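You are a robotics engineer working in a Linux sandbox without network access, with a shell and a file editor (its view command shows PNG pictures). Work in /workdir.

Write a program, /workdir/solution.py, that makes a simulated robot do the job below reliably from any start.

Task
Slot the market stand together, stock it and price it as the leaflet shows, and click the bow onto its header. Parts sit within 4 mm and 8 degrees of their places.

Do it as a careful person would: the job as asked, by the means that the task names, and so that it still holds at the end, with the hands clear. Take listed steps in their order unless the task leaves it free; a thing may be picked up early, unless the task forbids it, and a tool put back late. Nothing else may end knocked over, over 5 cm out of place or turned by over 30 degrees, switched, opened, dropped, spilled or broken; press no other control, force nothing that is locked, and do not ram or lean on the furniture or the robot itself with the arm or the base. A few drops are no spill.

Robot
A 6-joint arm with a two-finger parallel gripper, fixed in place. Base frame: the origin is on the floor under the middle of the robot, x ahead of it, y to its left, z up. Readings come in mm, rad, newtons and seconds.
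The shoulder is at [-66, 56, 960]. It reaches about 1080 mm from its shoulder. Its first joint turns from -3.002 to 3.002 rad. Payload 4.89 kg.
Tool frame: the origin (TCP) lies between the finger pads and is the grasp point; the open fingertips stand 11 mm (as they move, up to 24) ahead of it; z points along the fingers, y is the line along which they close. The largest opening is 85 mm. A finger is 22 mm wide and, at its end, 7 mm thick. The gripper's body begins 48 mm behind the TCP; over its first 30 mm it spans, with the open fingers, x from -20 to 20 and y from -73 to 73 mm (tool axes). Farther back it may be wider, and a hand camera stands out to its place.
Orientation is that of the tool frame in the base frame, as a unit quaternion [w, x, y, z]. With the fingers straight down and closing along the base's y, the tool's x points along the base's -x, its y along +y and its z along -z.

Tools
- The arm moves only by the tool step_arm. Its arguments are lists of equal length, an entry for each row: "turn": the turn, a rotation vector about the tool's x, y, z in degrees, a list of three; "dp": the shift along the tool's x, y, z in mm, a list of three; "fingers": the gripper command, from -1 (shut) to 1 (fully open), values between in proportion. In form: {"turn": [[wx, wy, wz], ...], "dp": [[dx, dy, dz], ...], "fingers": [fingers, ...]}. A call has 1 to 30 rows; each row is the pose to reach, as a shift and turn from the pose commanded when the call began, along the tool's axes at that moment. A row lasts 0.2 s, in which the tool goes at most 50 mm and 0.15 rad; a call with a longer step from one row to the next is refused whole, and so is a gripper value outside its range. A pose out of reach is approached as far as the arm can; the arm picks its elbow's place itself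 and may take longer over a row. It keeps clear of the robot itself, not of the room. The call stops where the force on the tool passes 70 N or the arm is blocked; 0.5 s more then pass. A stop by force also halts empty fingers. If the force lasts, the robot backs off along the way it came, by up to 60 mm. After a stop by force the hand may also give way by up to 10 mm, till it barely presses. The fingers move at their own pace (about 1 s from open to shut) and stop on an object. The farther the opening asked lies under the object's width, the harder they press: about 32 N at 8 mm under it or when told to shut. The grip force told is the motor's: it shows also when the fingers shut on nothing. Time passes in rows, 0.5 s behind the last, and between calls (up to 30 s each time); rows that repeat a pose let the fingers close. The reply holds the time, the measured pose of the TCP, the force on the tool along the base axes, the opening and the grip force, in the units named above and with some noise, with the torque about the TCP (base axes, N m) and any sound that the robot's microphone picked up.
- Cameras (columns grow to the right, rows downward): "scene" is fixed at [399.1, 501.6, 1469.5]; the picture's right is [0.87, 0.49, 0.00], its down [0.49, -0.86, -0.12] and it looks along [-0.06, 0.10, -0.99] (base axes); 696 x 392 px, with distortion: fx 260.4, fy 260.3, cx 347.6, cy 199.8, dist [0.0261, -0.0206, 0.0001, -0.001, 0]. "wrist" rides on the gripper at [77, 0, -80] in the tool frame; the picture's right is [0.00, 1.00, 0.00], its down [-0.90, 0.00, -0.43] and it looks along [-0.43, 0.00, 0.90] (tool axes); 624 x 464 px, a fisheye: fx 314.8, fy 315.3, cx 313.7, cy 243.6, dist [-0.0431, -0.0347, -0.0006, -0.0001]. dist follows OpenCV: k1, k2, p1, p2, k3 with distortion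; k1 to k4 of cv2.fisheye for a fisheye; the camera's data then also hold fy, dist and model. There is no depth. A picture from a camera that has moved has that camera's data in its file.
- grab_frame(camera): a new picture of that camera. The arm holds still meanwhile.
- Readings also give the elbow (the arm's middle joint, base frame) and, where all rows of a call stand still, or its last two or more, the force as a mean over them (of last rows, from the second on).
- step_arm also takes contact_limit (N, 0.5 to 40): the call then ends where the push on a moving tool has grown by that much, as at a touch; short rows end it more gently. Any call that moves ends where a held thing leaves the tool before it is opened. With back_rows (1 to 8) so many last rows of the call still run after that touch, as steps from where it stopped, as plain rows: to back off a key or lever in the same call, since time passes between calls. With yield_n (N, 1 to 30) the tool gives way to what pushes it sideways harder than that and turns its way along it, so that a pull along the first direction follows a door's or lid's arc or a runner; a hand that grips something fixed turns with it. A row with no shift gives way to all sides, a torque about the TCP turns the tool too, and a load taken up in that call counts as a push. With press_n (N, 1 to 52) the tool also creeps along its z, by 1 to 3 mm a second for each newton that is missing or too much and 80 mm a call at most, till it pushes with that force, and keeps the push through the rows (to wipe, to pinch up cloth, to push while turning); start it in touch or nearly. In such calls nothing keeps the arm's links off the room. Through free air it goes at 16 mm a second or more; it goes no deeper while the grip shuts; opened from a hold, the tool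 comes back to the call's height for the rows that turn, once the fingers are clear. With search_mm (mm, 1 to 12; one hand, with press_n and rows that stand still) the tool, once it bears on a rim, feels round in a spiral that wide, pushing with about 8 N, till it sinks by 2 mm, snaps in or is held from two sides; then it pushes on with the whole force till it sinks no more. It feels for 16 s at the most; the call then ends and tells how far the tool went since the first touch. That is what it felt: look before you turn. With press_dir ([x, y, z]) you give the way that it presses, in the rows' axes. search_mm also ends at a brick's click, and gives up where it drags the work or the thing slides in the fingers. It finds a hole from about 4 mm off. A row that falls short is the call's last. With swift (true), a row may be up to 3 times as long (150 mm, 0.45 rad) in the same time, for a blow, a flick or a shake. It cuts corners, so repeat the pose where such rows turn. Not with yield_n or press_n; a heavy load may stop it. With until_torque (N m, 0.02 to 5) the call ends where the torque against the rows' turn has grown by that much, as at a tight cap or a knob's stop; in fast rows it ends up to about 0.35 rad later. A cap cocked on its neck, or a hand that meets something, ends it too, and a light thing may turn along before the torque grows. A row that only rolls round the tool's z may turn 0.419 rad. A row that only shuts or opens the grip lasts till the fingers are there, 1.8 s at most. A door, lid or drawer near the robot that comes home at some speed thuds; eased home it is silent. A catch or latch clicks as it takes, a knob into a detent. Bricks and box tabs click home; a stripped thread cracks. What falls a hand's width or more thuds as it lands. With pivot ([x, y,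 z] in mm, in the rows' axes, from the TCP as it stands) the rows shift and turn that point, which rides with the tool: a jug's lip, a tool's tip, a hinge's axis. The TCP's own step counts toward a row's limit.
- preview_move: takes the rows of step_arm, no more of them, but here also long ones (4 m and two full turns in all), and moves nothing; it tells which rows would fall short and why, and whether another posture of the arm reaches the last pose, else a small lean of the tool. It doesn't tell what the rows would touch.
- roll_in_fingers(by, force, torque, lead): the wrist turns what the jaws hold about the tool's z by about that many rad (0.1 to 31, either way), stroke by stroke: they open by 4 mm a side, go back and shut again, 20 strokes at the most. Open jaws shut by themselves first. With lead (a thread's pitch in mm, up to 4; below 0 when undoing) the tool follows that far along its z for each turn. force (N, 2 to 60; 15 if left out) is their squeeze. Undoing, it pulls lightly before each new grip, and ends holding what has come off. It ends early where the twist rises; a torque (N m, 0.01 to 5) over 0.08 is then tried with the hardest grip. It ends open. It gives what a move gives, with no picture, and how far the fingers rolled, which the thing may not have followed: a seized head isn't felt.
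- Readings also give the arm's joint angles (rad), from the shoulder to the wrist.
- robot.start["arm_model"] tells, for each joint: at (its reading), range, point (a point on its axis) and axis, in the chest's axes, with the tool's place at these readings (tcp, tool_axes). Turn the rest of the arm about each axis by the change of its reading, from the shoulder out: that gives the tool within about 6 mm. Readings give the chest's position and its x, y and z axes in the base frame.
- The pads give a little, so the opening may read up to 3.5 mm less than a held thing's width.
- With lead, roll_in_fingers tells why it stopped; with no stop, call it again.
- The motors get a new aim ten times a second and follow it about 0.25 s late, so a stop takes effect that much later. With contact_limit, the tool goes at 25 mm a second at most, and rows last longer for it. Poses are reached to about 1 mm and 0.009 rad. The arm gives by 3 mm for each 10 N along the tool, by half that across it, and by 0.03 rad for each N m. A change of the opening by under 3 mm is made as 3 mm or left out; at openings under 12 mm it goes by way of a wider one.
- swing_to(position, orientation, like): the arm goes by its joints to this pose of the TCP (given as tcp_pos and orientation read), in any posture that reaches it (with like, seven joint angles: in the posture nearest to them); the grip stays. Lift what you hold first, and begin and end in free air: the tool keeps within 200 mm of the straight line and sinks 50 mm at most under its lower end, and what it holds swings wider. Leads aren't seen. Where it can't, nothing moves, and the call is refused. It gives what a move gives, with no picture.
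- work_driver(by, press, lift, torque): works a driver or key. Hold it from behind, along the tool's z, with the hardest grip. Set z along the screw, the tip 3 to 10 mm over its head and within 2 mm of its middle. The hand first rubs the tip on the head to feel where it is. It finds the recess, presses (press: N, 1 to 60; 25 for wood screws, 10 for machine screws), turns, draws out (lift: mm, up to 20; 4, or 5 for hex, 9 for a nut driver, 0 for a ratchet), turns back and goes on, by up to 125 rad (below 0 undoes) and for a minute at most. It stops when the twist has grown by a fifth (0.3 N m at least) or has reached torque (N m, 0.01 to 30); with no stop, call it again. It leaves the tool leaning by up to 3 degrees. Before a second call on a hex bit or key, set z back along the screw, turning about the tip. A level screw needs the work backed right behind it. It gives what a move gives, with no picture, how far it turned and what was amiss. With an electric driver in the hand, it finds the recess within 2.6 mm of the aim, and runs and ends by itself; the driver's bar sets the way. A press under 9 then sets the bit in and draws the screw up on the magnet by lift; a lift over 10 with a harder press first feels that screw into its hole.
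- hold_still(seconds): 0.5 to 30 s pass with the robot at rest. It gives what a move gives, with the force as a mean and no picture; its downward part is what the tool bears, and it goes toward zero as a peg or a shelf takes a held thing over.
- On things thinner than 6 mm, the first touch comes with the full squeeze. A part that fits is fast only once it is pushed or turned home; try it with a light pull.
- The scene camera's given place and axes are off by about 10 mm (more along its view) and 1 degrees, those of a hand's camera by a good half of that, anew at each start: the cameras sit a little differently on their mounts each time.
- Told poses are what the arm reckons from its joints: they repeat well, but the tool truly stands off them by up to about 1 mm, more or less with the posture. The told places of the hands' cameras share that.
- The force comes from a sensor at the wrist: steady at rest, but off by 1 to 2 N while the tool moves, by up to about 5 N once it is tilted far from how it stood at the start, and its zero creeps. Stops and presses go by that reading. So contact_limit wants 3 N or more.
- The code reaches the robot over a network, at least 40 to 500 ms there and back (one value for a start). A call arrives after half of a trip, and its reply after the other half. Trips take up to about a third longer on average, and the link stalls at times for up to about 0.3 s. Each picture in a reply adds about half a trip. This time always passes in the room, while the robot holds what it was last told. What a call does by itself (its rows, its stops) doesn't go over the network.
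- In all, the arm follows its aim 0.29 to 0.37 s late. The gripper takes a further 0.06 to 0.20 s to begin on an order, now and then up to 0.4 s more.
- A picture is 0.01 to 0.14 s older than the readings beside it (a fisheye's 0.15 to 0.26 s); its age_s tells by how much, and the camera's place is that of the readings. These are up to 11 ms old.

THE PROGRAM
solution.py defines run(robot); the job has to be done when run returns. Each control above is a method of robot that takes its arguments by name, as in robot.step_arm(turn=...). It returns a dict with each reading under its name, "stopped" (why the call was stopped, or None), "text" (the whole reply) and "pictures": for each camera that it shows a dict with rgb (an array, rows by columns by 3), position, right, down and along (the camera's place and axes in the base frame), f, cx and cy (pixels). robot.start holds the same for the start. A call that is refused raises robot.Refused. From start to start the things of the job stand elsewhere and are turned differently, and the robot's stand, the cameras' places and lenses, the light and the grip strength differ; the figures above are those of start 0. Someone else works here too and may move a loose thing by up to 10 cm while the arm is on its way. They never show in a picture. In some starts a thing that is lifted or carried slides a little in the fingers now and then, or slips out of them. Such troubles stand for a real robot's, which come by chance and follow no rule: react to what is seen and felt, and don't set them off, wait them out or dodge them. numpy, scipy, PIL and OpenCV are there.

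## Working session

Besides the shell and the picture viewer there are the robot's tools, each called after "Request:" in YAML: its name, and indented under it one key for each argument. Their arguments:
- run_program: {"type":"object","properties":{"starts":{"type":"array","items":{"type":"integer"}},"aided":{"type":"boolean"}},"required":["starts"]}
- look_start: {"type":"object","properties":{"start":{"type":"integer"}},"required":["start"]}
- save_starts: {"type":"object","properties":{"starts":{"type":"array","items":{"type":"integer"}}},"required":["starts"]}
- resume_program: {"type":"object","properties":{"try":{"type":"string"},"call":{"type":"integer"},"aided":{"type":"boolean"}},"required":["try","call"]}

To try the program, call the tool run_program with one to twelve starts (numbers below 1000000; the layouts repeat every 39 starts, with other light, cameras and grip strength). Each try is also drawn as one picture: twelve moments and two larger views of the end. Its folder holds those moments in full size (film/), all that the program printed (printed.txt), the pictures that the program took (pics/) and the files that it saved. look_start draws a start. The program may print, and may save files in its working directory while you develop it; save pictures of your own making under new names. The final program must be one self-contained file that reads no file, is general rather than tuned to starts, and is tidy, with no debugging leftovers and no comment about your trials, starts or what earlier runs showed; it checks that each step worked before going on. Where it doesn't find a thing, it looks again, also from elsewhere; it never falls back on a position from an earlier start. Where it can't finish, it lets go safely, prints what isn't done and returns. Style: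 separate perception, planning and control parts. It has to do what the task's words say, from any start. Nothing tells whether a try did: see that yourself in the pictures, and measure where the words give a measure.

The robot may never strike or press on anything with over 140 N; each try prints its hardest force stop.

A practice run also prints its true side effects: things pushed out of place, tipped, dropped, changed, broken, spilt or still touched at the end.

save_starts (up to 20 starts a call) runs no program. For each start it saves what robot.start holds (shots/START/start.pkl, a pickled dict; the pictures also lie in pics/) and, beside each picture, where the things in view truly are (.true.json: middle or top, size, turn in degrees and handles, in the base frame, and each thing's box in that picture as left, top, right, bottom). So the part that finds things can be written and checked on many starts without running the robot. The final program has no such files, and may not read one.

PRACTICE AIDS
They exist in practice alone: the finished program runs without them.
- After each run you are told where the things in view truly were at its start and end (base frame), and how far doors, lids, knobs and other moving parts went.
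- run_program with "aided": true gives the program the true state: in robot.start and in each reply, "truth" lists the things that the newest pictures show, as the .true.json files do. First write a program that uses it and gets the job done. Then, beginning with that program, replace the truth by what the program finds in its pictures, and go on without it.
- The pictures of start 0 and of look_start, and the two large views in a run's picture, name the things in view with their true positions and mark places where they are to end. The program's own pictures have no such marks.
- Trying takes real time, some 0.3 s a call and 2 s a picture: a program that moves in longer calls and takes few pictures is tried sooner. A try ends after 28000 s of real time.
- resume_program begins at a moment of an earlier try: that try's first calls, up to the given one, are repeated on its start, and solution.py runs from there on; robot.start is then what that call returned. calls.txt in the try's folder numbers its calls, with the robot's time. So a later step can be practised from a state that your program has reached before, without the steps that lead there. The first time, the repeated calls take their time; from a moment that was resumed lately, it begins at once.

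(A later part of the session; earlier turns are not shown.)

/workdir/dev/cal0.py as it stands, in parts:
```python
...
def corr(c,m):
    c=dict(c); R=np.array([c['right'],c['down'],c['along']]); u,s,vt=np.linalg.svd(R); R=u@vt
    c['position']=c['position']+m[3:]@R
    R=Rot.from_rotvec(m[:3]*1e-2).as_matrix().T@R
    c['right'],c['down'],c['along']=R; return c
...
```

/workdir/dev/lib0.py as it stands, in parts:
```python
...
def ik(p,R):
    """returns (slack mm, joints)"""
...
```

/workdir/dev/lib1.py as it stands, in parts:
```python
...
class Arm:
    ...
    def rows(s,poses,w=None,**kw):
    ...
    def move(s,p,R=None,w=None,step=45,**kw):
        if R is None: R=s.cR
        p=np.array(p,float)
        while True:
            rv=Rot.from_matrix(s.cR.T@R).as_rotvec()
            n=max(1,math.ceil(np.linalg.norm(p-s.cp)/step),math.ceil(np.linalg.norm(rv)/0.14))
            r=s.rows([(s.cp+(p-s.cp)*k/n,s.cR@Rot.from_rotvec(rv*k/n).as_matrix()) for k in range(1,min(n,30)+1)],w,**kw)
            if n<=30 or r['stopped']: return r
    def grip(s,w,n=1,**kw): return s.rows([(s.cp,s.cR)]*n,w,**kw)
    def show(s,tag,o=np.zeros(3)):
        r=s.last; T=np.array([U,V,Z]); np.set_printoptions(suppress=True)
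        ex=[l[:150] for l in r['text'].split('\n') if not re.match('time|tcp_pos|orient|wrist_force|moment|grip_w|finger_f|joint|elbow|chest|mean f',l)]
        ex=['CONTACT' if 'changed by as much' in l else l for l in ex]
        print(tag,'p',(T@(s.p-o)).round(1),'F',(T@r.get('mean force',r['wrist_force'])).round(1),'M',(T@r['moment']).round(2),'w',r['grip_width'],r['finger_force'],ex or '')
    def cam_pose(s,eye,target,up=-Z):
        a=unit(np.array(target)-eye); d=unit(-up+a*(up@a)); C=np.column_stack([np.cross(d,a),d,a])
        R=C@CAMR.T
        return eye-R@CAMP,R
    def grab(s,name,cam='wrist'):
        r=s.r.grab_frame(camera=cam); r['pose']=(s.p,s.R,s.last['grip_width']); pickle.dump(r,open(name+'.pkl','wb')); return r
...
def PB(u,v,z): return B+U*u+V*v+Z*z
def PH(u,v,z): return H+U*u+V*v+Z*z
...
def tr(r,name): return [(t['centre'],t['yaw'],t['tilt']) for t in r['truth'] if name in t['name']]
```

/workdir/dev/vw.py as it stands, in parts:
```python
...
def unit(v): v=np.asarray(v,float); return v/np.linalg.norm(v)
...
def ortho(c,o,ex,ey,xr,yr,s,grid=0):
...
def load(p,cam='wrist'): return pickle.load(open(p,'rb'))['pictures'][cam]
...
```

View /workdir/runs/016_start16/film.png

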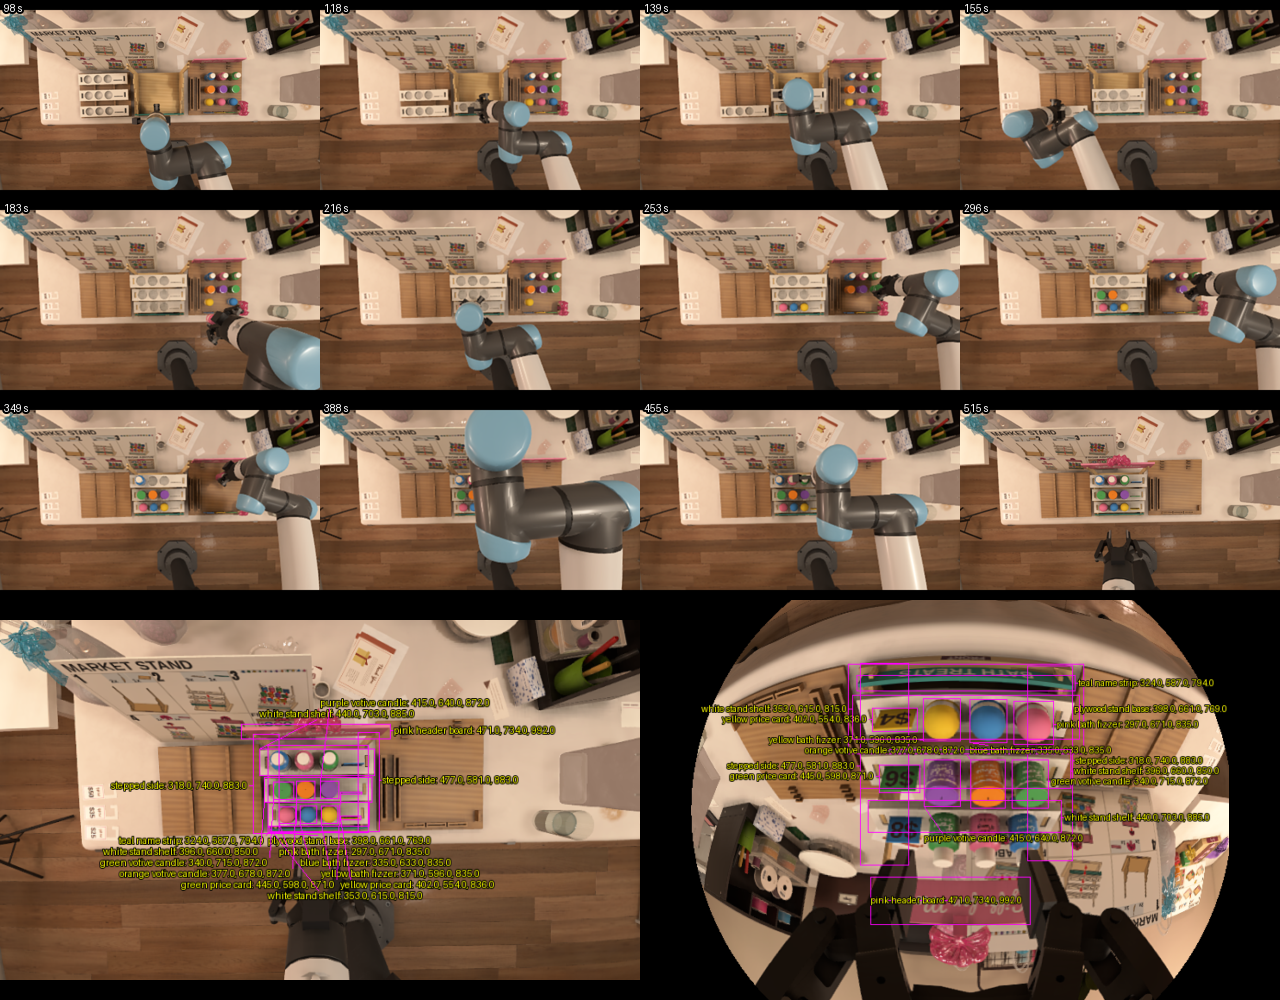

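```bash
cd /workdir && ls runs/016_start16 | tr '\n' ' ' && cat runs/016_start16/calls.txt | tail -30
```

```text
bow_above.pkl bow_held.pkl bow_in.pkl bow_pre.pkl calls.txt card0_above.pkl card0_after.pkl card0_held.pkl card0_pre.pkl card1_above.pkl card1_after.pkl card1_held.pkl card1_pre.pkl card2_above.pkl card2_after.pkl card2_held.pkl card2_pre.pkl end.pkl film film.png good00_above.pkl good00_after.pkl good00_held.pkl good00_pre.pkl good01_above.pkl good01_after.pkl good01_held.pkl good01_pre.pkl good02_above.pkl good02_after.pkl good02_held.pkl good02_pre.pkl good10_above.pkl good10_after.pkl good10_held.pkl good10_pre.pkl good11_above.pkl good11_after.pkl good11_held.pkl good11_pre.pkl good12_above.pkl good12_after.pkl good12_held.pkl good12_pre.pkl good20_above.pkl good20_after.pkl good20_held.pkl good20_pre.pkl good21_above.pkl good21_after.pkl good21_held.pkl good21_pre.pkl good22_above.pkl good22_after.pkl good22_held.pkl good22_pre.pkl header_above.pkl header_after.pkl header_held.pkl header_pre.pkl pics printed.txt shelf0_above.pkl shelf0_after.pkl shelf0_held.pkl shelf0_pre.pkl shelf1_above.pkl shelf1_after.pkl shelf1_held.pkl shelf1_pre.pkl shelf2_above.pkl shelf2_after.pkl shelf2_held.pkl shelf2_pre.pkl solution.py 378 474.0 s grab_frame
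379 477.3 s step_arm
380 478.8 s step_arm
381 479.7 s step_arm
382 479.8 s grab_frame
383 481.3 s step_arm
384 482.1 s step_arm
385 485.2 s step_arm
386 486.9 s step_arm
387 487.0 s grab_frame
388 488.1 s step_arm
389 489.6 s step_arm
390 491.0 s step_arm
391 492.5 s step_arm
392 492.5 s grab_frame
393 494.4 s step_arm
394 497.5 s step_arm
395 498.9 s step_arm
396 499.0 s grab_frame
397 501.8 s step_arm
398 503.1 s step_arm
399 504.8 s step_arm
400 504.9 s grab_frame
401 506.2 s step_arm
402 507.4 s step_arm
403 508.7 s step_arm
404 509.8 s step_arm
405 511.8 s step_arm
406 515.1 s step_arm
407 515.2 s grab_frame
```

```bash
cd /workdir && python - <<'E'
import sys; sys.path.insert(0,'dev')
from vw import *
d='runs/016_start16/'
ims=[cv2.resize(load(d+n+'.pkl')['rgb'][::-1,::-1,::-1],None,fx=1.2,fy=1.2) for n in ('bow_pre','bow_held','bow_above','bow_in')]
cv2.imwrite('view/a.png',np.vstack([np.hstack(ims[:2]),np.hstack(ims[2:])]))
c=load(d+'end.pkl'); B=np.array([398,661,0.])
cv2.imwrite('view/b.png',ortho(c,B+V*95,U,Z,(-150,150),(900,1100),4,grid=20))
E
```

```text
(no output)
```

View /workdir/view/a.png

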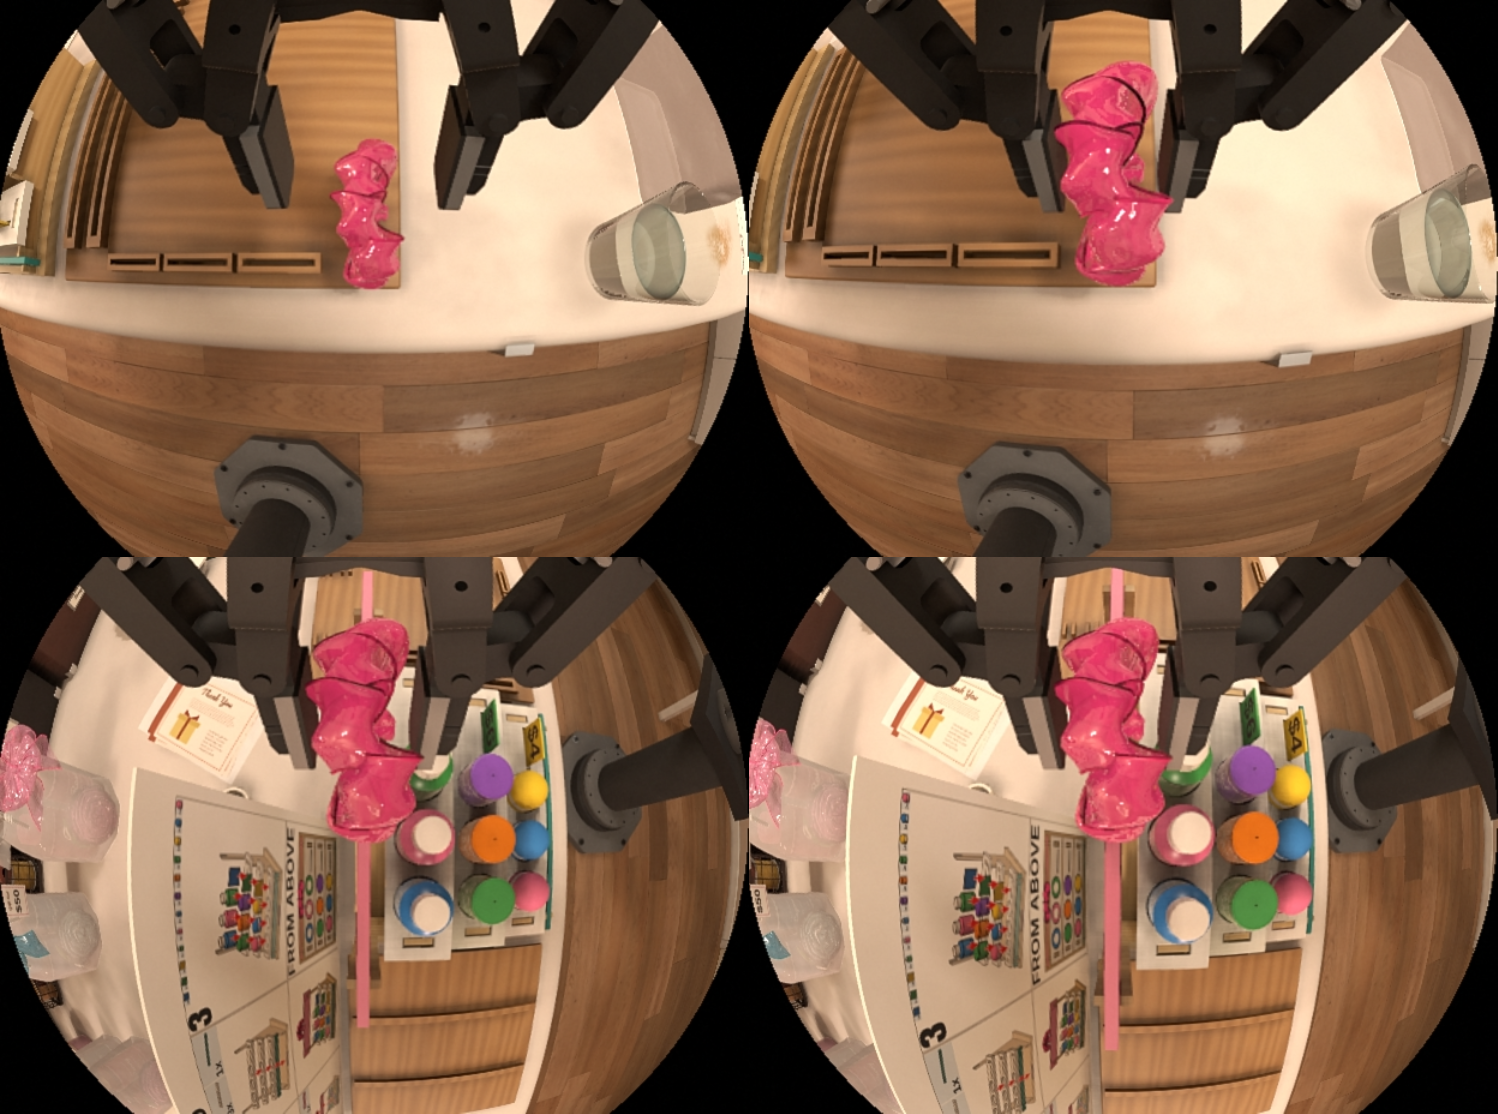

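View /workdir/view/b.png

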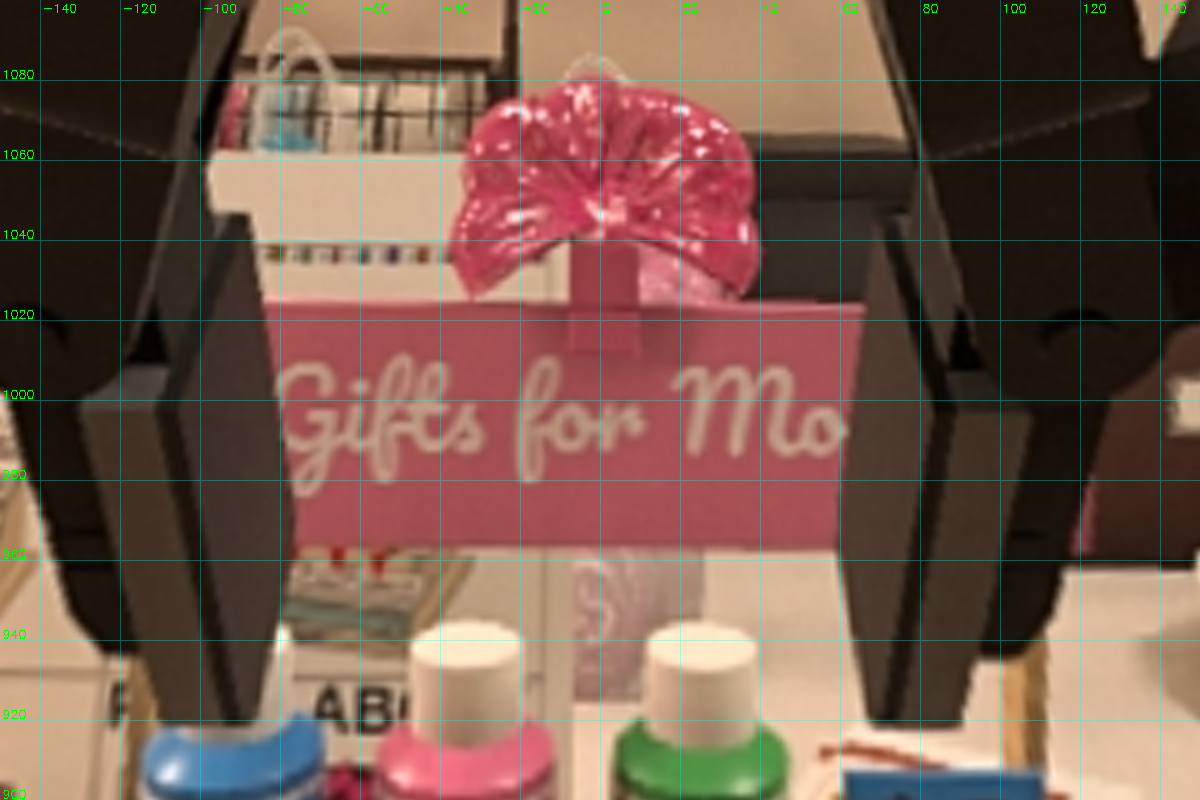

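```bash
cd /workdir && cat > dev/e3.py <<'E'
def run(robot):
    a=Arm(robot); a.w=0
    p=a.cp.copy(); R=a.cR
    a.move(p-Z*10,step=5); a.show('z %.1f'%a.p[2],B)
    for k in range(11,34):
        a.rows([(p-Z*k,R)]*3); a.show('k%d'%k,B); 
        if a.last['mean force'][2]>25: break
    print(a.last['text'])
    a.grab('in')
    for j in range(k-1,8,-2):
        a.rows([(p-Z*j,R)]*3); a.show('k%d'%j,B); print(tr(a.grab('x'),'header'))
E
cat dev/lib0.py dev/lib1.py dev/e3.py > solution.py
```

```text
(no output)
```

Request:
resume_program:
  try: "runs/016_start16"
  call: 396
  aided: true

```text
start 16: the program ran to its end; ended at 546 s after 49 calls; force stops 0; side effects: stand bow is still touched; picture: runs/017_start16/film.png
truly, at the start (base frame, mm): plywood stand base middle [398.0, 661.0, 769.0], turned -45.0 degrees; stepped side middle [522.0, 534.0, 884.0], turned -45.0 degrees; stepped side middle [548.0, 508.0, 884.0], turned -45.0 degrees; pink header board middle [733.0, 564.0, 799.0], turned -45.0 degrees; teal name strip middle [713.0, 543.0, 781.0], turned -45.0 degrees; white stand shelf middle [133.0, 808.0, 783.0], turned -44.0 degrees; pink bath fizzer middle [597.0, 396.0, 790.0], turned -45.0 degrees; blue bath fizzer middle [641.0, 352.0, 790.0], turned -45.0 degrees; yellow bath fizzer middle [553.0, 440.0, 790.0], turned -45.0 degrees; yellow price card middle [550.0, 364.0, 792.0], turned -45.0 degrees; white stand shelf middle [192.0, 869.0, 783.0], turned -44.0 degrees; green votive candle middle [687.0, 399.0, 793.0], turned -45.0 degrees; orange votive candle middle [600.0, 486.0, 793.0], turned -45.0 degrees; purple votive candle middle [643.0, 443.0, 793.0], turned -45.0 degrees; green price card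 middle [591.0, 323.0, 792.0], turned -45.0 degrees; white stand shelf middle [251.0, 930.0, 783.0], turned -44.0 degrees
truly, at the end (base frame, mm): plywood stand base middle [398.0, 661.0, 769.0], turned -45.0 degrees; stepped side middle [318.0, 740.0, 883.0], turned -45.0 degrees; stepped side middle [477.0, 581.0, 883.0], turned -45.0 degrees; pink header board middle [471.0, 733.0, 992.0], turned -45.0 degrees; teal name strip middle [324.0, 587.0, 794.0], turned -45.0 degrees; white stand shelf middle [440.0, 703.0, 885.0], turned -45.0 degrees; pink bath fizzer middle [297.0, 671.0, 835.0], turned -45.0 degrees; blue bath fizzer middle [335.0, 633.0, 835.0], turned -45.0 degrees; yellow bath fizzer middle [371.0, 596.0, 835.0], turned -45.0 degrees; yellow price card middle [402.0, 554.0, 836.0], turned -45.0 degrees; white stand shelf middle [396.0, 660.0, 850.0], turned -45.0 degrees; green votive candle middle [340.0, 715.0, 872.0], turned -45.0 degrees; orange votive candle middle [377.0, 678.0, 872.0], turned -45.0 degrees; purple votive candle middle [415.0, 640.0, 872.0], turned -45.0 degrees; green price card middle [445.0, 598.0, 871.0], turned -45.0 degrees; white stand shelf middle [353.0, 615.0, 815.0], turned -45.0 degrees
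0.01 -0.15  0.03] w 33.4 27.7 
k27 p [   4.5  102.7 1069.2] F [-1.   1.   8.7] M [ 0.03 -0.16  0.04] w 33.4 28.1 
k28 p [   4.8  102.8 1068.2] F [-0.4  0.3 10.5] M [ 0.11 -0.03 -0.02] w 33.4 27.9 
k29 p [   4.9  102.8 1068.2] F [-0.2  0.  12. ] M [ 0.08 -0.11 -0.01] w 33.4 27.8 
k30 p [   4.7  102.2 1068.1] F [ 0.6 -0.5 15.6] M [0.06 0.01 0.  ] w 33.8 27.1 
k31 p [   4.2  101.9 1067.8] F [ 0.7  0.  19.1] M [ 0.06  0.04 -0.01] w 33.8 27.5 
k32 p [   4.7  102.7 1067.8] F [ 0.  -1.1 22.5] M [-0.11  0.01  0.02] w 33.8 27.0 
k33 p [   4.3  101.9 1067.7] F [ 0.2 -0.5 27.7] M [-0.01  0.08  0.  ] w 33.8 27.6 
time: 529.4
tcp_pos: [473.1, 730.0, 1067.7]
orientation: [-0.163, 0.376, 0.91, 0.071]
wrist_force: [-0.2, -0.6, 27.8]
mean force: [-0.25, -0.5, 27.68]
moment: [0.05, 0.07, 0.0]
grip_width: 33.8
finger_force: 27.6
joint angles: [0.792, 0.853, 0.0, 0.581, 1.443, 1.213, 1.578]
elbow: [279.8, 233.0, 1239.0]
joints allow a turn about the tool's z of: [1.396, -4.538]
chest position: [-0.4, -0.5, 960.0]
chest axes: [[1.0, 0.0, 0.0004], [0.0, 1.0, 0.0007], [-0.0004, -0.0007, 1.0]]
k32 p [   4.7  102.6 1068. ] F [ 0.3 -0.8 27.7] M [-0.03  0.21 -0.01] w 33.8 26.8 
[([471.0, 733.0, 992.0], -45.0, 0)]
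k30 p [   4.7  102.6 1068. ] F [ 0.4 -0.6 27.7] M [-0.08  0.18  0.01] w 33.8 27.4 
[([471.0, 733.0, 992.0], -45.0, 0)]
k28 p [   4.4  102.5 1068. ] F [ 0.6 -0.1 25.9] M [ 0.01  0.21 -0.01] w 33.8 26.9 
[([471.0, 734.0, 992.0], -45.0, 0)]
k26 p [   4.5  102.7 1068. ] F [ 0.3 -0.3 23.2] M [0.01 0.13 0.  ] w 33.8 27.0 
[([471.0, 733.0, 992.0], -45.0, 0)]
k24 p [   4.1  102.7 1068. ] F [ 0.5  0.  20.6] M [ 0.08  0.11 -0.02] w 33.8 27.5 
[([471.0, 734.0, 992.0], -45.0, 0)]
k22 p [   4.2  102.7 1068.1] F [ 0.2  0.5 15.5] M [0.02 0.11 0.01] w 33.8 27.1 
[([471.0, 734.0, 992.0], -45.0, 0)]
k20 p [   3.7  102.6 1068.2] F [-0.2  0.7 11.4] M [0.01 0.03 0.01] w 33.8 27.4 
[([471.0, 734.0, 992.0], -45.0, 0)]
k18 p [   4.1  102.8 1068.4] F [0.3 1.  7.1] M [-0.03  0.06  0.03] w 33.4 27.4 
[([471.0, 734.0, 992.0], -45.0, 0)]
k16 p [   4.2  102.9 1068.5] F [0.2 0.8 1.6] M [-0.07 -0.04  0.04] w 33.4 27.3 
[([471.0, 733.0, 992.0], -45.0, 0)]
k14 p [   4.2  102.7 1072.3] F [-0.1 -0.1  0. ] M [ 0.02 -0.02 -0.01] w 33.4 27.4 
[([471.0, 733.0, 992.0], -45.0, 0)]
k12 p [   4.1  103.8 1075.6] F [-0.6 -0.4 -0. ] M [ 0.03 -0.08 -0.01] w 33.4 27.3 
[([471.0, 734.0, 993.0], -45.0, 0)]
k10 p [   4.2  103.9 1078.4] F [-0.3 -0.7 -0.4] M [ 0.08 -0.06 -0.03] w 33.4 27.4 
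[([471.0, 733.0, 992.0], -45.0, 0)]
```

```bash
cd /workdir && head -22 runs/017_start16/printed.txt
```

```text
z 1082.5 p [   4.2  103.2 1082.5] F [ 0.8  0.1 -0.3] M [-0.01  0.11  0.02] w 33.4 27.7 
k11 p [   4.2  103.4 1082. ] F [-0.1 -0.  -0.6] M [0.01 0.03 0.01] w 33.4 28.2 
k12 p [   4.   103.3 1080.7] F [-0.   0.   0.1] M [-0.03  0.03  0.02] w 33.4 27.8 
k13 p [   4.   103.3 1079.8] F [ 0.1 -0.4  0.4] M [0.03 0.03 0.  ] w 33.4 28.2 
k14 p [   4.1  103.2 1078.7] F [-0.2  0.   0. ] M [-0.01 -0.03  0.02] w 33.4 28.3 
k15 p [   4.   103.3 1077.8] F [ 0.1 -0.3  0.1] M [ 0.01 -0.01  0.  ] w 33.4 27.7 
k16 p [   5.1  102.2 1076.7] F [-0.4 -0.  -0.3] M [ 0.01 -0.04  0.  ] w 33.4 27.7 
k17 p [   4.   103.2 1075.7] F [-0.8 -0.  -0.1] M [-0.02 -0.09  0.01] w 33.4 28.1 
k18 p [   3.9  102.2 1075.1] F [ 0.1  0.1 -0.3] M [-0.03  0.08  0.  ] w 33.4 27.6 
k19 p [   4.9  103.3 1074.2] F [-0.2  0.   0.4] M [-0.04 -0.04  0.01] w 33.4 28.1 
k20 p [   3.8  102.4 1073. ] F [-0.4  0.2  0.6] M [-0.04 -0.06  0.01] w 33.4 27.9 
k21 p [   4.   103.3 1072.1] F [ 0.2 -0.4  0.5] M [-0.01 -0.04  0.  ] w 33.4 27.8 
k22 p [   4.8  103.2 1071.2] F [-0.2 -0.4  0.2] M [0.03 0.01 0.  ] w 33.4 28.3 
k23 p [   4.   102.2 1070.2] F [-0.8 -0.1  0.4] M [ 0.08 -0.1  -0.01] w 33.4 27.7 
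k24 p [   4.1  102.7 1069.5] F [-0.5  0.4  2.6] M [ 0.07 -0.17  0.01] w 33.4 27.6 
k25 p [   4.2  102.7 1069.4] F [-0.7  0.2  5.3] M [ 0.02 -0.12  0.03] w 33.4 27.8 
k26 p [   4.3  102.6 1069.3] F [-0.7  0.1  7. ] M [-0.01 -0.15  0.03] w 33.4 27.7 
k27 p [   4.5  102.7 1069.2] F [-1.   1.   8.7] M [ 0.03 -0.16  0.04] w 33.4 28.1 
k28 p [   4.8  102.8 1068.2] F [-0.4  0.3 10.5] M [ 0.11 -0.03 -0.02] w 33.4 27.9 
k29 p [   4.9  102.8 1068.2] F [-0.2  0.  12. ] M [ 0.08 -0.11 -0.01] w 33.4 27.8 
k30 p [   4.7  102.2 1068.1] F [ 0.6 -0.5 15.6] M [0.06 0.01 0.  ] w 33.8 27.1 
k31 p [   4.2  101.9 1067.8] F [ 0.7  0.  19.1] M [ 0.06  0.04 -0.01] w 33.8 27.5 
```

```bash
cd /workdir && cat > dev/e3.py <<'E'
def run(robot):
    a=Arm(robot); a.w=0
    p=a.cp.copy(); R=a.cR
    a.move(p-Z*22,step=5); a.show('z %.1f'%a.p[2],B)
    for f in (8,14,20,30,38,45,52):
        a.rows([(a.cp,a.cR)]*10,press_n=f,press_dir=(a.cR.T@-Z).tolist()); a.show('f%d'%f,B)
    a.grab('in')
    for j in range(4):
        a.rows([(a.cp+Z*4,R)]*3); a.show('k%d'%j,B); print(tr(a.grab('x'),'header'))
E
cat dev/lib0.py dev/lib1.py dev/e3.py > solution.py
```

```text
(no output)
```

Request:
resume_program:
  try: "runs/016_start16"
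  call: 396
  aided: true

```text
start 16: the program ran to its end; ended at 525 s after 17 calls; force stops 0; side effects: stand bow is still touched; picture: runs/018_start16/film.png
truly, at the start (base frame, mm): plywood stand base middle [398.0, 661.0, 769.0], turned -45.0 degrees; stepped side middle [522.0, 534.0, 884.0], turned -45.0 degrees; stepped side middle [548.0, 508.0, 884.0], turned -45.0 degrees; pink header board middle [733.0, 564.0, 799.0], turned -45.0 degrees; teal name strip middle [713.0, 543.0, 781.0], turned -45.0 degrees; white stand shelf middle [133.0, 808.0, 783.0], turned -44.0 degrees; pink bath fizzer middle [597.0, 396.0, 790.0], turned -45.0 degrees; blue bath fizzer middle [641.0, 352.0, 790.0], turned -45.0 degrees; yellow bath fizzer middle [553.0, 440.0, 790.0], turned -45.0 degrees; yellow price card middle [550.0, 364.0, 792.0], turned -45.0 degrees; white stand shelf middle [192.0, 869.0, 783.0], turned -44.0 degrees; green votive candle middle [687.0, 399.0, 793.0], turned -45.0 degrees; orange votive candle middle [600.0, 486.0, 793.0], turned -45.0 degrees; purple votive candle middle [643.0, 443.0, 793.0], turned -45.0 degrees; green price card middle [591.0, 323.0, 792.0], turned -45.0 degrees; white stand shelf middle [251.0, 930.0, 783.0], turned -44.0 degrees
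truly, at the end (base frame, mm): plywood stand base middle [398.0, 661.0, 769.0], turned -45.0 degrees; stepped side middle [318.0, 741.0, 883.0], turned -45.0 degrees; stepped side middle [476.0, 582.0, 883.0], turned -45.0 degrees; pink header board middle [470.0, 735.0, 992.0], turned -45.0 degrees; teal name strip middle [324.0, 587.0, 795.0], turned -45.0 degrees; white stand shelf middle [439.0, 704.0, 886.0], turned -45.0 degrees; pink bath fizzer middle [297.0, 671.0, 835.0], turned -45.0 degrees; blue bath fizzer middle [335.0, 634.0, 835.0], turned -45.0 degrees; yellow bath fizzer middle [371.0, 597.0, 835.0], turned -45.0 degrees; yellow price card middle [402.0, 554.0, 837.0], turned -45.0 degrees; white stand shelf middle [396.0, 660.0, 851.0], turned -45.0 degrees; green votive candle middle [340.0, 715.0, 873.0], turned -45.0 degrees; orange votive candle middle [377.0, 678.0, 873.0], turned -45.0 degrees; purple votive candle middle [415.0, 641.0, 873.0], turned -45.0 degrees; green price card middle [445.0, 598.0, 872.0], turned -45.0 degrees; white stand shelf middle [353.0, 616.0, 816.0], turned -45.0 degrees
z 1070.7 p [   4.   103.6 1070.7] F [0.5 0.2 0.1] M [-0.05  0.05  0.02] w 33.4 27.1 
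f8 p [   4.8  103.4 1068.2] F [-0.1  0.7  6.5] M [-0.05  0.01  0.03] w 33.4 27.7 
f14 p [   5.2  102.7 1068. ] F [-0.5  0.4 13. ] M [-0.13  0.08  0.04] w 33.8 27.5 
f20 p [   4.9  102.5 1067.9] F [-0.4 -0.4 19.4] M [-0.08  0.01  0.05] w 33.8 27.7 
f30 p [   5.2  102.6 1067.7] F [-0.3 -0.5 29. ] M [-0.23  0.2   0.06] w 33.8 27.7 
f38 p [   5.4  102.6 1067.4] F [-0.3 -1.  37. ] M [-0.04  0.11  0.  ] w 33.8 27.5 
f45 p [   5.6  103.2 1045. ] F [-0.4  0.4 35.3] M [ 0.15  0.3  -0.05] w 32.7 24.1 
f52 p [   6.4  102.2 1032.4] F [-0.2  0.3 43.9] M [-0.08  0.08 -0.01] w 36.9 20.1 
k0 p [   6.2  102.5 1031.5] F [ 0.2 -0.3 38.5] M [0.02 0.23 0.  ] w 37.6 19.0 
[([470.0, 735.0, 992.0], -45.0, 1)]
k1 p [   5.7  102.7 1031.5] F [ 0.1 -0.6 31.2] M [-0.06  0.3   0.02] w 37.6 19.5 
[([470.0, 735.0, 992.0], -45.0, 1)]
k2 p [   5.3  103.2 1031.5] F [ 0.6 -0.5 23.5] M [-0.1   0.3   0.04] w 37.6 19.5 
[([469.0, 736.0, 992.0], -45.0, 1)]
k3 p [   5.3  102.9 1031.6] F [ 0.2  0.5 16.9] M [ 0.07  0.13 -0.01] w 37.6 19.6 
[([470.0, 736.0, 992.0], -45.0, 1)]
```

```bash
cd /workdir && cat > dev/e3.py <<'E'
def run(robot):
    a=Arm(robot)
    a.move(a.cp+Z*30)
    T=PB(0,102.6,1025)
    for k,e in enumerate((PB(210,60,1060),PB(215,102.6,1045),PB(150,0,1060),PB(60,-50,1040))):
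        p,R=a.cam_pose(e,T,up=-Z)
        print(k,p,ik(p,R),R[:,2])
    # camera on top: tool below the camera, so aim from above
    for k,e in enumerate((PB(200,20,1130),PB(200,102.6,1130),PB(190,102.6,1070),PB(130,20,1110))):
        p,R=a.cam_pose(e,T,up=Z)
        print(k,p,ik(p,R),R[:,2])
E
cat dev/lib0.py dev/lib1.py > /tmp/t.py; cat >> /tmp/t.py <<'E'
class A: pass
T=PB(0,102.6,1025); M=np.array([U,V,Z]); np.set_printoptions(suppress=True,precision=2)
for up in (-Z,Z):
  for e in (PB(210,60,1060),PB(215,102.6,1045),PB(270,102.6,1025),PB(150,0,1060),PB(60,-50,1040)):
    p,R=Arm.cam_pose(None,e,T,up=up); print(M@(e-B),M@(p-B),M@R[:,2],M@R[:,0],ik(p,R))
E
python /tmp/t.py
```

```text
[ 210.   60. 1060.] [ 102.58   81.79 1077.73] [-0.81  0.16 -0.57] [ 0.56 -0.11 -0.82] (123.50393244484576, array([ 0.51,  0.64,  0.  ,  1.12,  1.66,  0.61, -1.7 ]))
[ 215.   102.6 1045. ] [ 106.87  102.6  1070.26] [-0.86  0.   -0.51] [ 0.51 -0.   -0.86] (54.05759858050669, array([ 0.51,  0.85,  0.  ,  0.73,  1.16,  0.6 , -2.07]))
[ 270.   102.6 1025. ] [ 164.68  102.6  1060.16] [-0.9   0.   -0.43] [ 0.43 -0.   -0.9 ] (39.207746941496225, array([ 0.43,  0.93,  0.  ,  0.62,  0.92,  0.56, -2.28]))
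[ 150.    0. 1060.] [  59.15   62.14 1074.61] [-0.66  0.45 -0.59] [ 0.49 -0.33 -0.81] (221.58958236464503, array([ 0.59,  0.49,  0.  ,  1.51,  2.5 ,  0.74, -0.94]))
[  60.  -50. 1040.] [  20.45   50.59 1065.42] [-0.31  0.8  -0.51] [ 0.19 -0.47 -0.86] (287.78405252797415, array([ 0.78,  0.47,  0.  ,  1.73,  3.21,  1.25, -0.2 ]))
[ 210.   60. 1060.] [ 113.69   79.54 1008.32] [-0.94  0.19  0.28] [ 0.27 -0.06  0.96] (-10.805922514577333, array([ 0.45,  1.54,  0.  ,  0.  , -1.17,  0.31, -1.13]))
[ 215.   102.6 1045. ] [ 113.39  102.6  1000.23] [-0.94  0.    0.34] [ 0.34 -0.    0.94] (-66.69164902010857, array([ 0.48,  1.55,  0.  ,  0.  , -0.91,  0.46, -0.83]))
[ 270.   102.6 1025. ] [164.68 102.6  989.84] [-0.9   0.    0.43] [ 0.43 -0.    0.9 ] (-76.98416798173616, array([ 0.43,  1.59,  0.  ,  0.  , -0.93,  0.56, -0.86]))
[ 150.    0. 1060.] [  70.13   54.63 1005.55] [-0.8   0.55  0.25] [ 0.21 -0.14  0.97] (132.5880895676936, array([ 0.52,  1.16,  0.  ,  1.16,  4.56,  0.41, -2.51]))
[  60.  -50. 1040.] [ 22.79  44.63 995.39] [-0.34  0.87  0.35] [ 0.13 -0.32  0.94] (225.7778736089715, array([ 0.76,  1.09,  0.  ,  1.53,  4.56,  1.2 , -3.  ]))
```

```bash
cd /workdir && cat > dev/e3.py <<'E'
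def run(robot):
    a=Arm(robot)
    a.move(PB(100,-50,1130),w=85)
    T=PB(0,102.6,1025)
    for k,e in enumerate((PB(150,0,1060),PB(210,60,1060),PB(200,102.6,1045),PB(180,102.6,1050))):
        p,R=a.cam_pose(e,T,up=-Z); a.move(p,R); a.grip(85,2); a.grab('v%d'%k)
    a.move(PB(200,0,1130))
    T=PH(124,-251,780)
    for k,e in enumerate((PH(124,-351,830),PH(204,-311,830))):
        p,R=a.cam_pose(e,T,up=-Z); a.move(p+Z*150,R); a.move(p,R,contact_limit=5); a.grip(85,2); a.grab('t%d'%k); a.move(p+Z*150)
E
cat dev/lib0.py dev/lib1.py dev/e3.py > solution.py
```

```text
(no output)
```

Request:
resume_program:
  try: "runs/016_start16"
  call: 405
  aided: true

```text
start 16: the program ran to its end; ended at 552 s after 24 calls; force stops 0; side effects: none; picture: runs/019_start16/film.png
truly, at the start (base frame, mm): plywood stand base middle [398.0, 661.0, 769.0], turned -45.0 degrees; stepped side middle [522.0, 534.0, 884.0], turned -45.0 degrees; stepped side middle [548.0, 508.0, 884.0], turned -45.0 degrees; pink header board middle [733.0, 564.0, 799.0], turned -45.0 degrees; teal name strip middle [713.0, 543.0, 781.0], turned -45.0 degrees; white stand shelf middle [133.0, 808.0, 783.0], turned -44.0 degrees; pink bath fizzer middle [597.0, 396.0, 790.0], turned -45.0 degrees; blue bath fizzer middle [641.0, 352.0, 790.0], turned -45.0 degrees; yellow bath fizzer middle [553.0, 440.0, 790.0], turned -45.0 degrees; yellow price card middle [550.0, 364.0, 792.0], turned -45.0 degrees; white stand shelf middle [192.0, 869.0, 783.0], turned -44.0 degrees; green votive candle middle [687.0, 399.0, 793.0], turned -45.0 degrees; orange votive candle middle [600.0, 486.0, 793.0], turned -45.0 degrees; purple votive candle middle [643.0, 443.0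, 793.0], turned -45.0 degrees; green price card middle [591.0, 323.0, 792.0], turned -45.0 degrees; white stand shelf middle [251.0, 930.0, 783.0], turned -44.0 degrees
truly, at the end (base frame, mm): plywood stand base middle [398.0, 661.0, 769.0], turned -45.0 degrees; stepped side middle [318.0, 740.0, 883.0], turned -45.0 degrees; stepped side middle [477.0, 581.0, 883.0], turned -45.0 degrees; pink header board middle [471.0, 734.0, 992.0], turned -45.0 degrees; teal name strip middle [324.0, 587.0, 794.0], turned -45.0 degrees; white stand shelf middle [440.0, 703.0, 885.0], turned -45.0 degrees; pink bath fizzer middle [297.0, 671.0, 835.0], turned -45.0 degrees; blue bath fizzer middle [335.0, 633.0, 835.0], turned -45.0 degrees; yellow bath fizzer middle [371.0, 596.0, 835.0], turned -45.0 degrees; yellow price card middle [402.0, 554.0, 836.0], turned -45.0 degrees; white stand shelf middle [396.0, 660.0, 850.0], turned -45.0 degrees; green votive candle middle [340.0, 715.0, 872.0], turned -45.0 degrees; orange votive candle middle [377.0, 678.0, 872.0], turned -45.0 degrees; purple votive candle middle [415.0, 640.0, 872.0], turned -45.0 degrees; green price card middle [445.0, 598.0, 871.0], turned -45.0 degrees; white stand shelf middle [353.0, 615.0, 815.0], turned -45.0 degrees
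```

```bash
cd /workdir && python - <<'E'
import sys; sys.path.insert(0,'dev')
from vw import *
from cal0 import corr
m=np.load('dev/m16.npy')
d='runs/019_start16/'; B=np.array([398,661,0.]); H=np.array([733,564,0.])
L=lambda n: corr(load(d+n+'.pkl'),m)
a=ortho(L('v0'),B+V*97,U,Z,(-40,40),(995,1075),6,grid=10)
b=ortho(L('v1'),B+U*9,V,Z,(62,142),(995,1075),6,grid=10)
c=ortho(L('v2'),B+U*9,V,Z,(62,142),(995,1075),6,grid=10)
e=ortho(L('v3'),B+U*9,V,Z,(62,142),(995,1075),6,grid=10)
f=ortho(L('t0'),H+V*-266,U,Z,(84,164),(745,825),6,grid=10)
g=ortho(L('t1'),H+U*127,V,Z,(-291,-211),(745,825),6,grid=10)
cv2.imwrite('view/a.png',np.vstack([np.hstack([a,b,c]),np.hstack([e,f,g])]))
E
```

```text
(no output)
```

View /workdir/view/a.png

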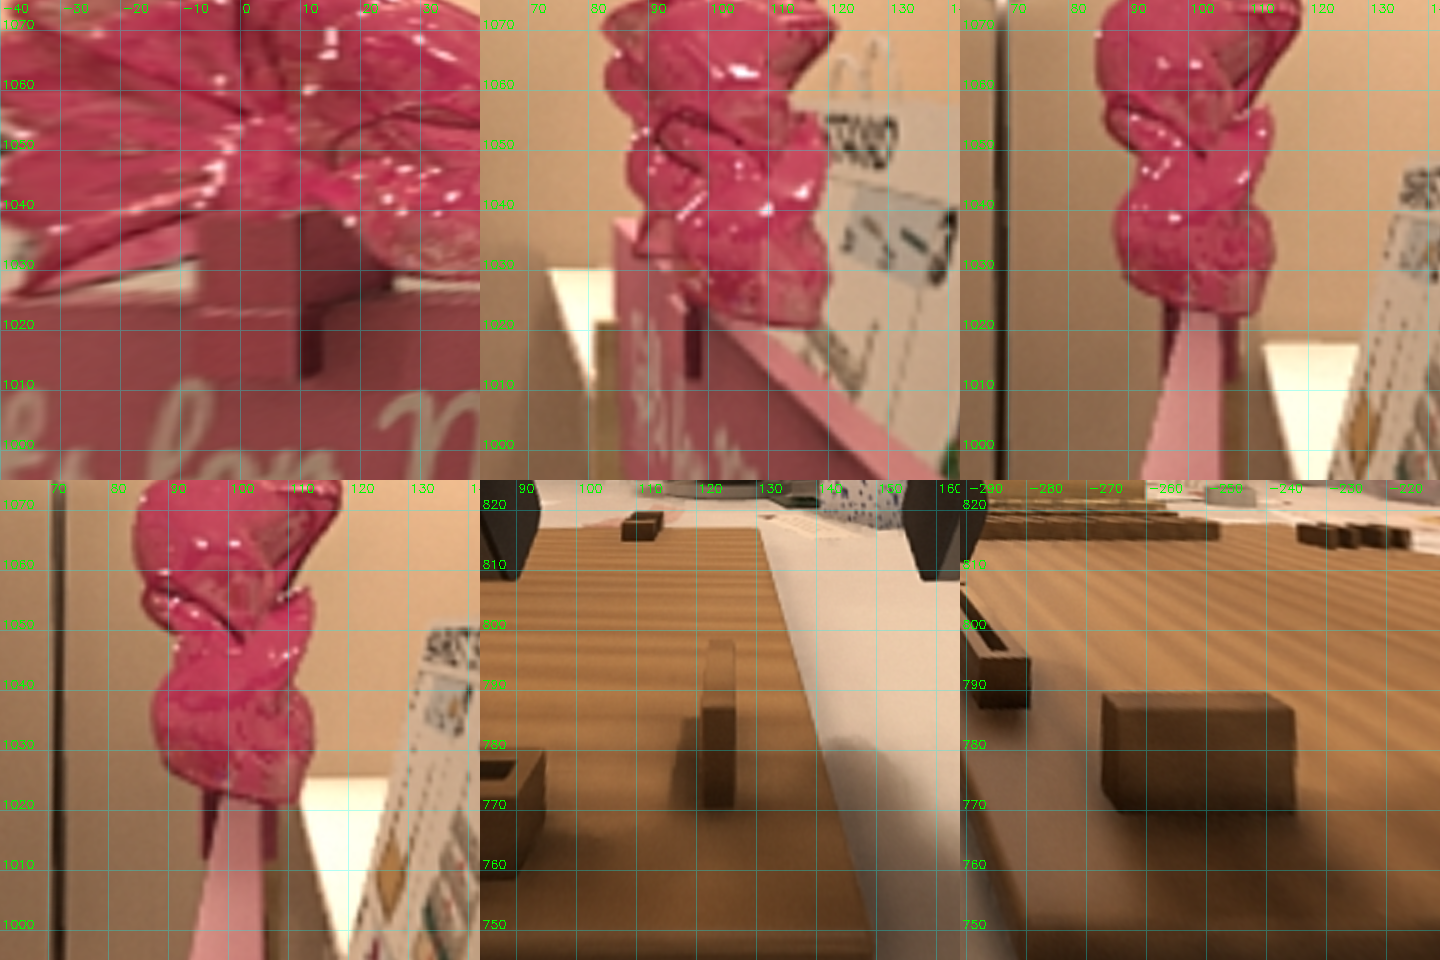

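```bash
cd /workdir && python - <<'E'
import sys; sys.path.insert(0,'dev')
from vw import *
from cal0 import corr
m=np.load('dev/m16.npy')
ims=[]
for k in range(7):
    c=corr(load('runs/005_start16/leaf%d.pkl'%k),m)
    up=unit(Z+0.263*V)
    ims.append(ortho(c,V*880+Z*760,U,up,(-620,-185),(0,320),1.1))
ims.append(ims[0]*0)
cv2.imwrite('view/a.png',np.vstack([np.hstack(ims[:3]),np.hstack(ims[3:6]),np.hstack([ims[6],ims[7],ims[7]])]))
E
```

```text
(no output)
```

View /workdir/view/a.png

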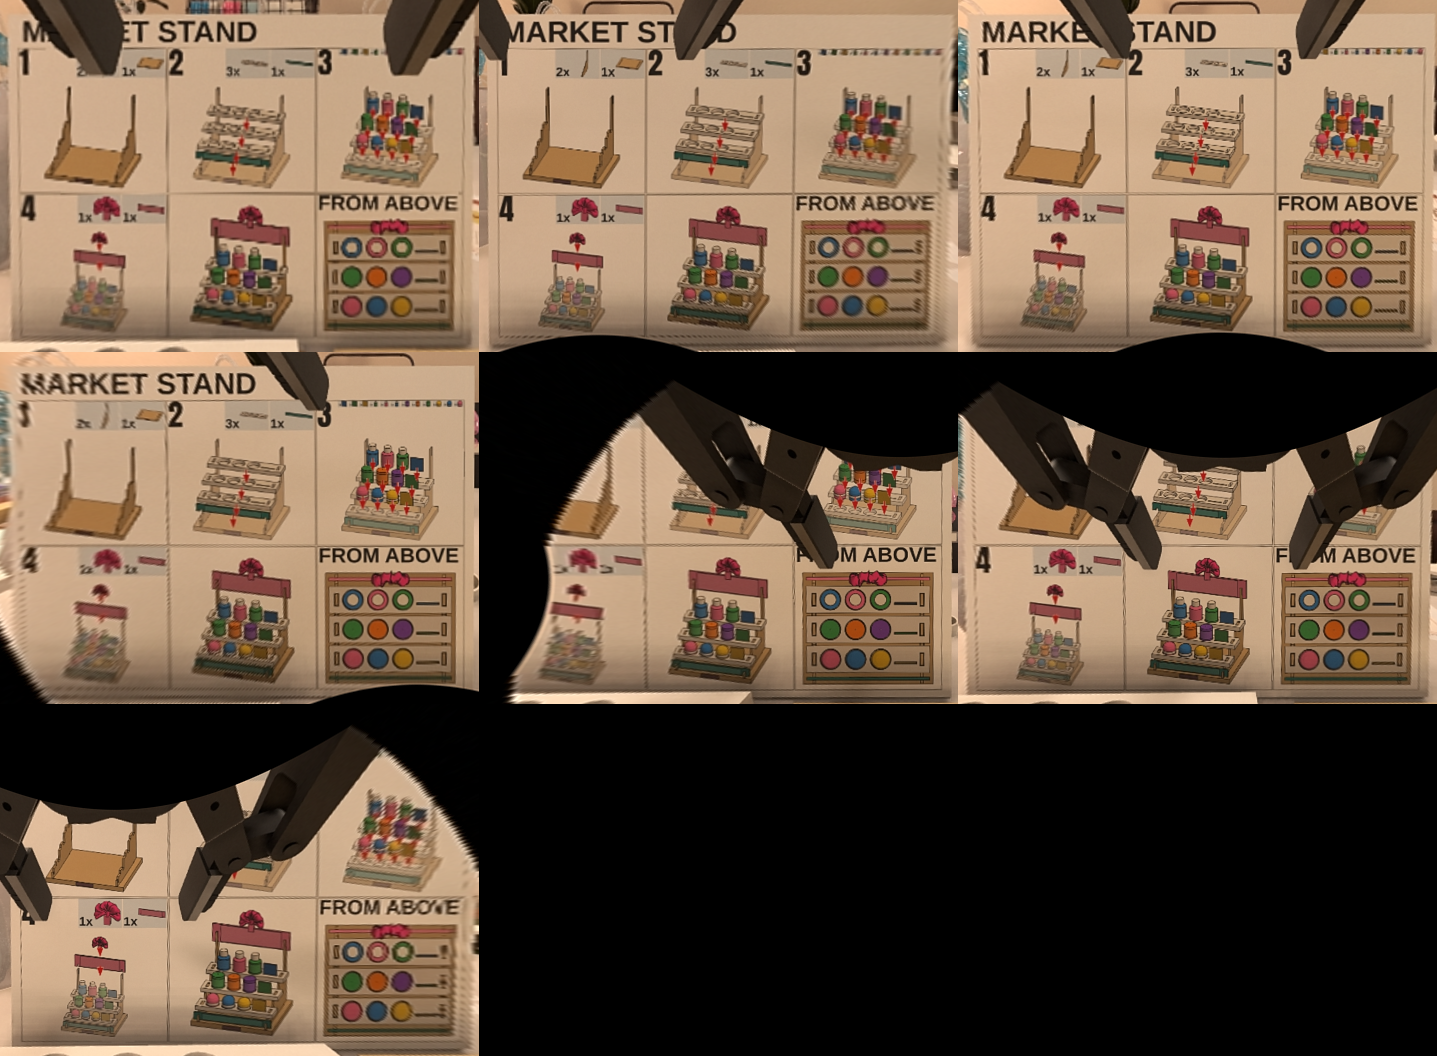

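```bash
cd /workdir && python - <<'E'
import sys; sys.path.insert(0,'dev')
from vw import *
from cal0 import corr
m=np.load('dev/m16.npy'); B=np.array([398,661,0.]); H=np.array([733,564,0.])
up=unit(Z+0.263*V); L=lambda f: corr(load(f),m)
a=ortho(L('runs/005_start16/leaf4.pkl'),V*880+Z*760,U,up,(-295,-235),(95,135),10)
b=ortho(L('runs/005_start16/leaf5.pkl'),V*880+Z*760,U,up,(-425,-365),(100,140),10)
c=ortho(L('runs/005_start16/leaf6.pkl'),V*880+Z*760,U,up,(-555,-495),(110,150),10)
d=ortho(L('runs/016_start16/bow_pre.pkl'),H+U*124+V*-251+Z*825,V,-U,(-75,75),(-50,50),4)
e=ortho(L('runs/016_start16/end.pkl'),B+V*95,U,Z,(-75,75),(990,1090),4)
f=ortho(L('runs/016_start16/bow_in.pkl'),B+V*102.6+Z*1062,U,V,(-75,75),(-50,50),4)
cv2.imwrite('view/a.png',np.vstack([np.hstack([a,b,c]),np.hstack([d,e,f])]))
E
```

```text
(no output)
```

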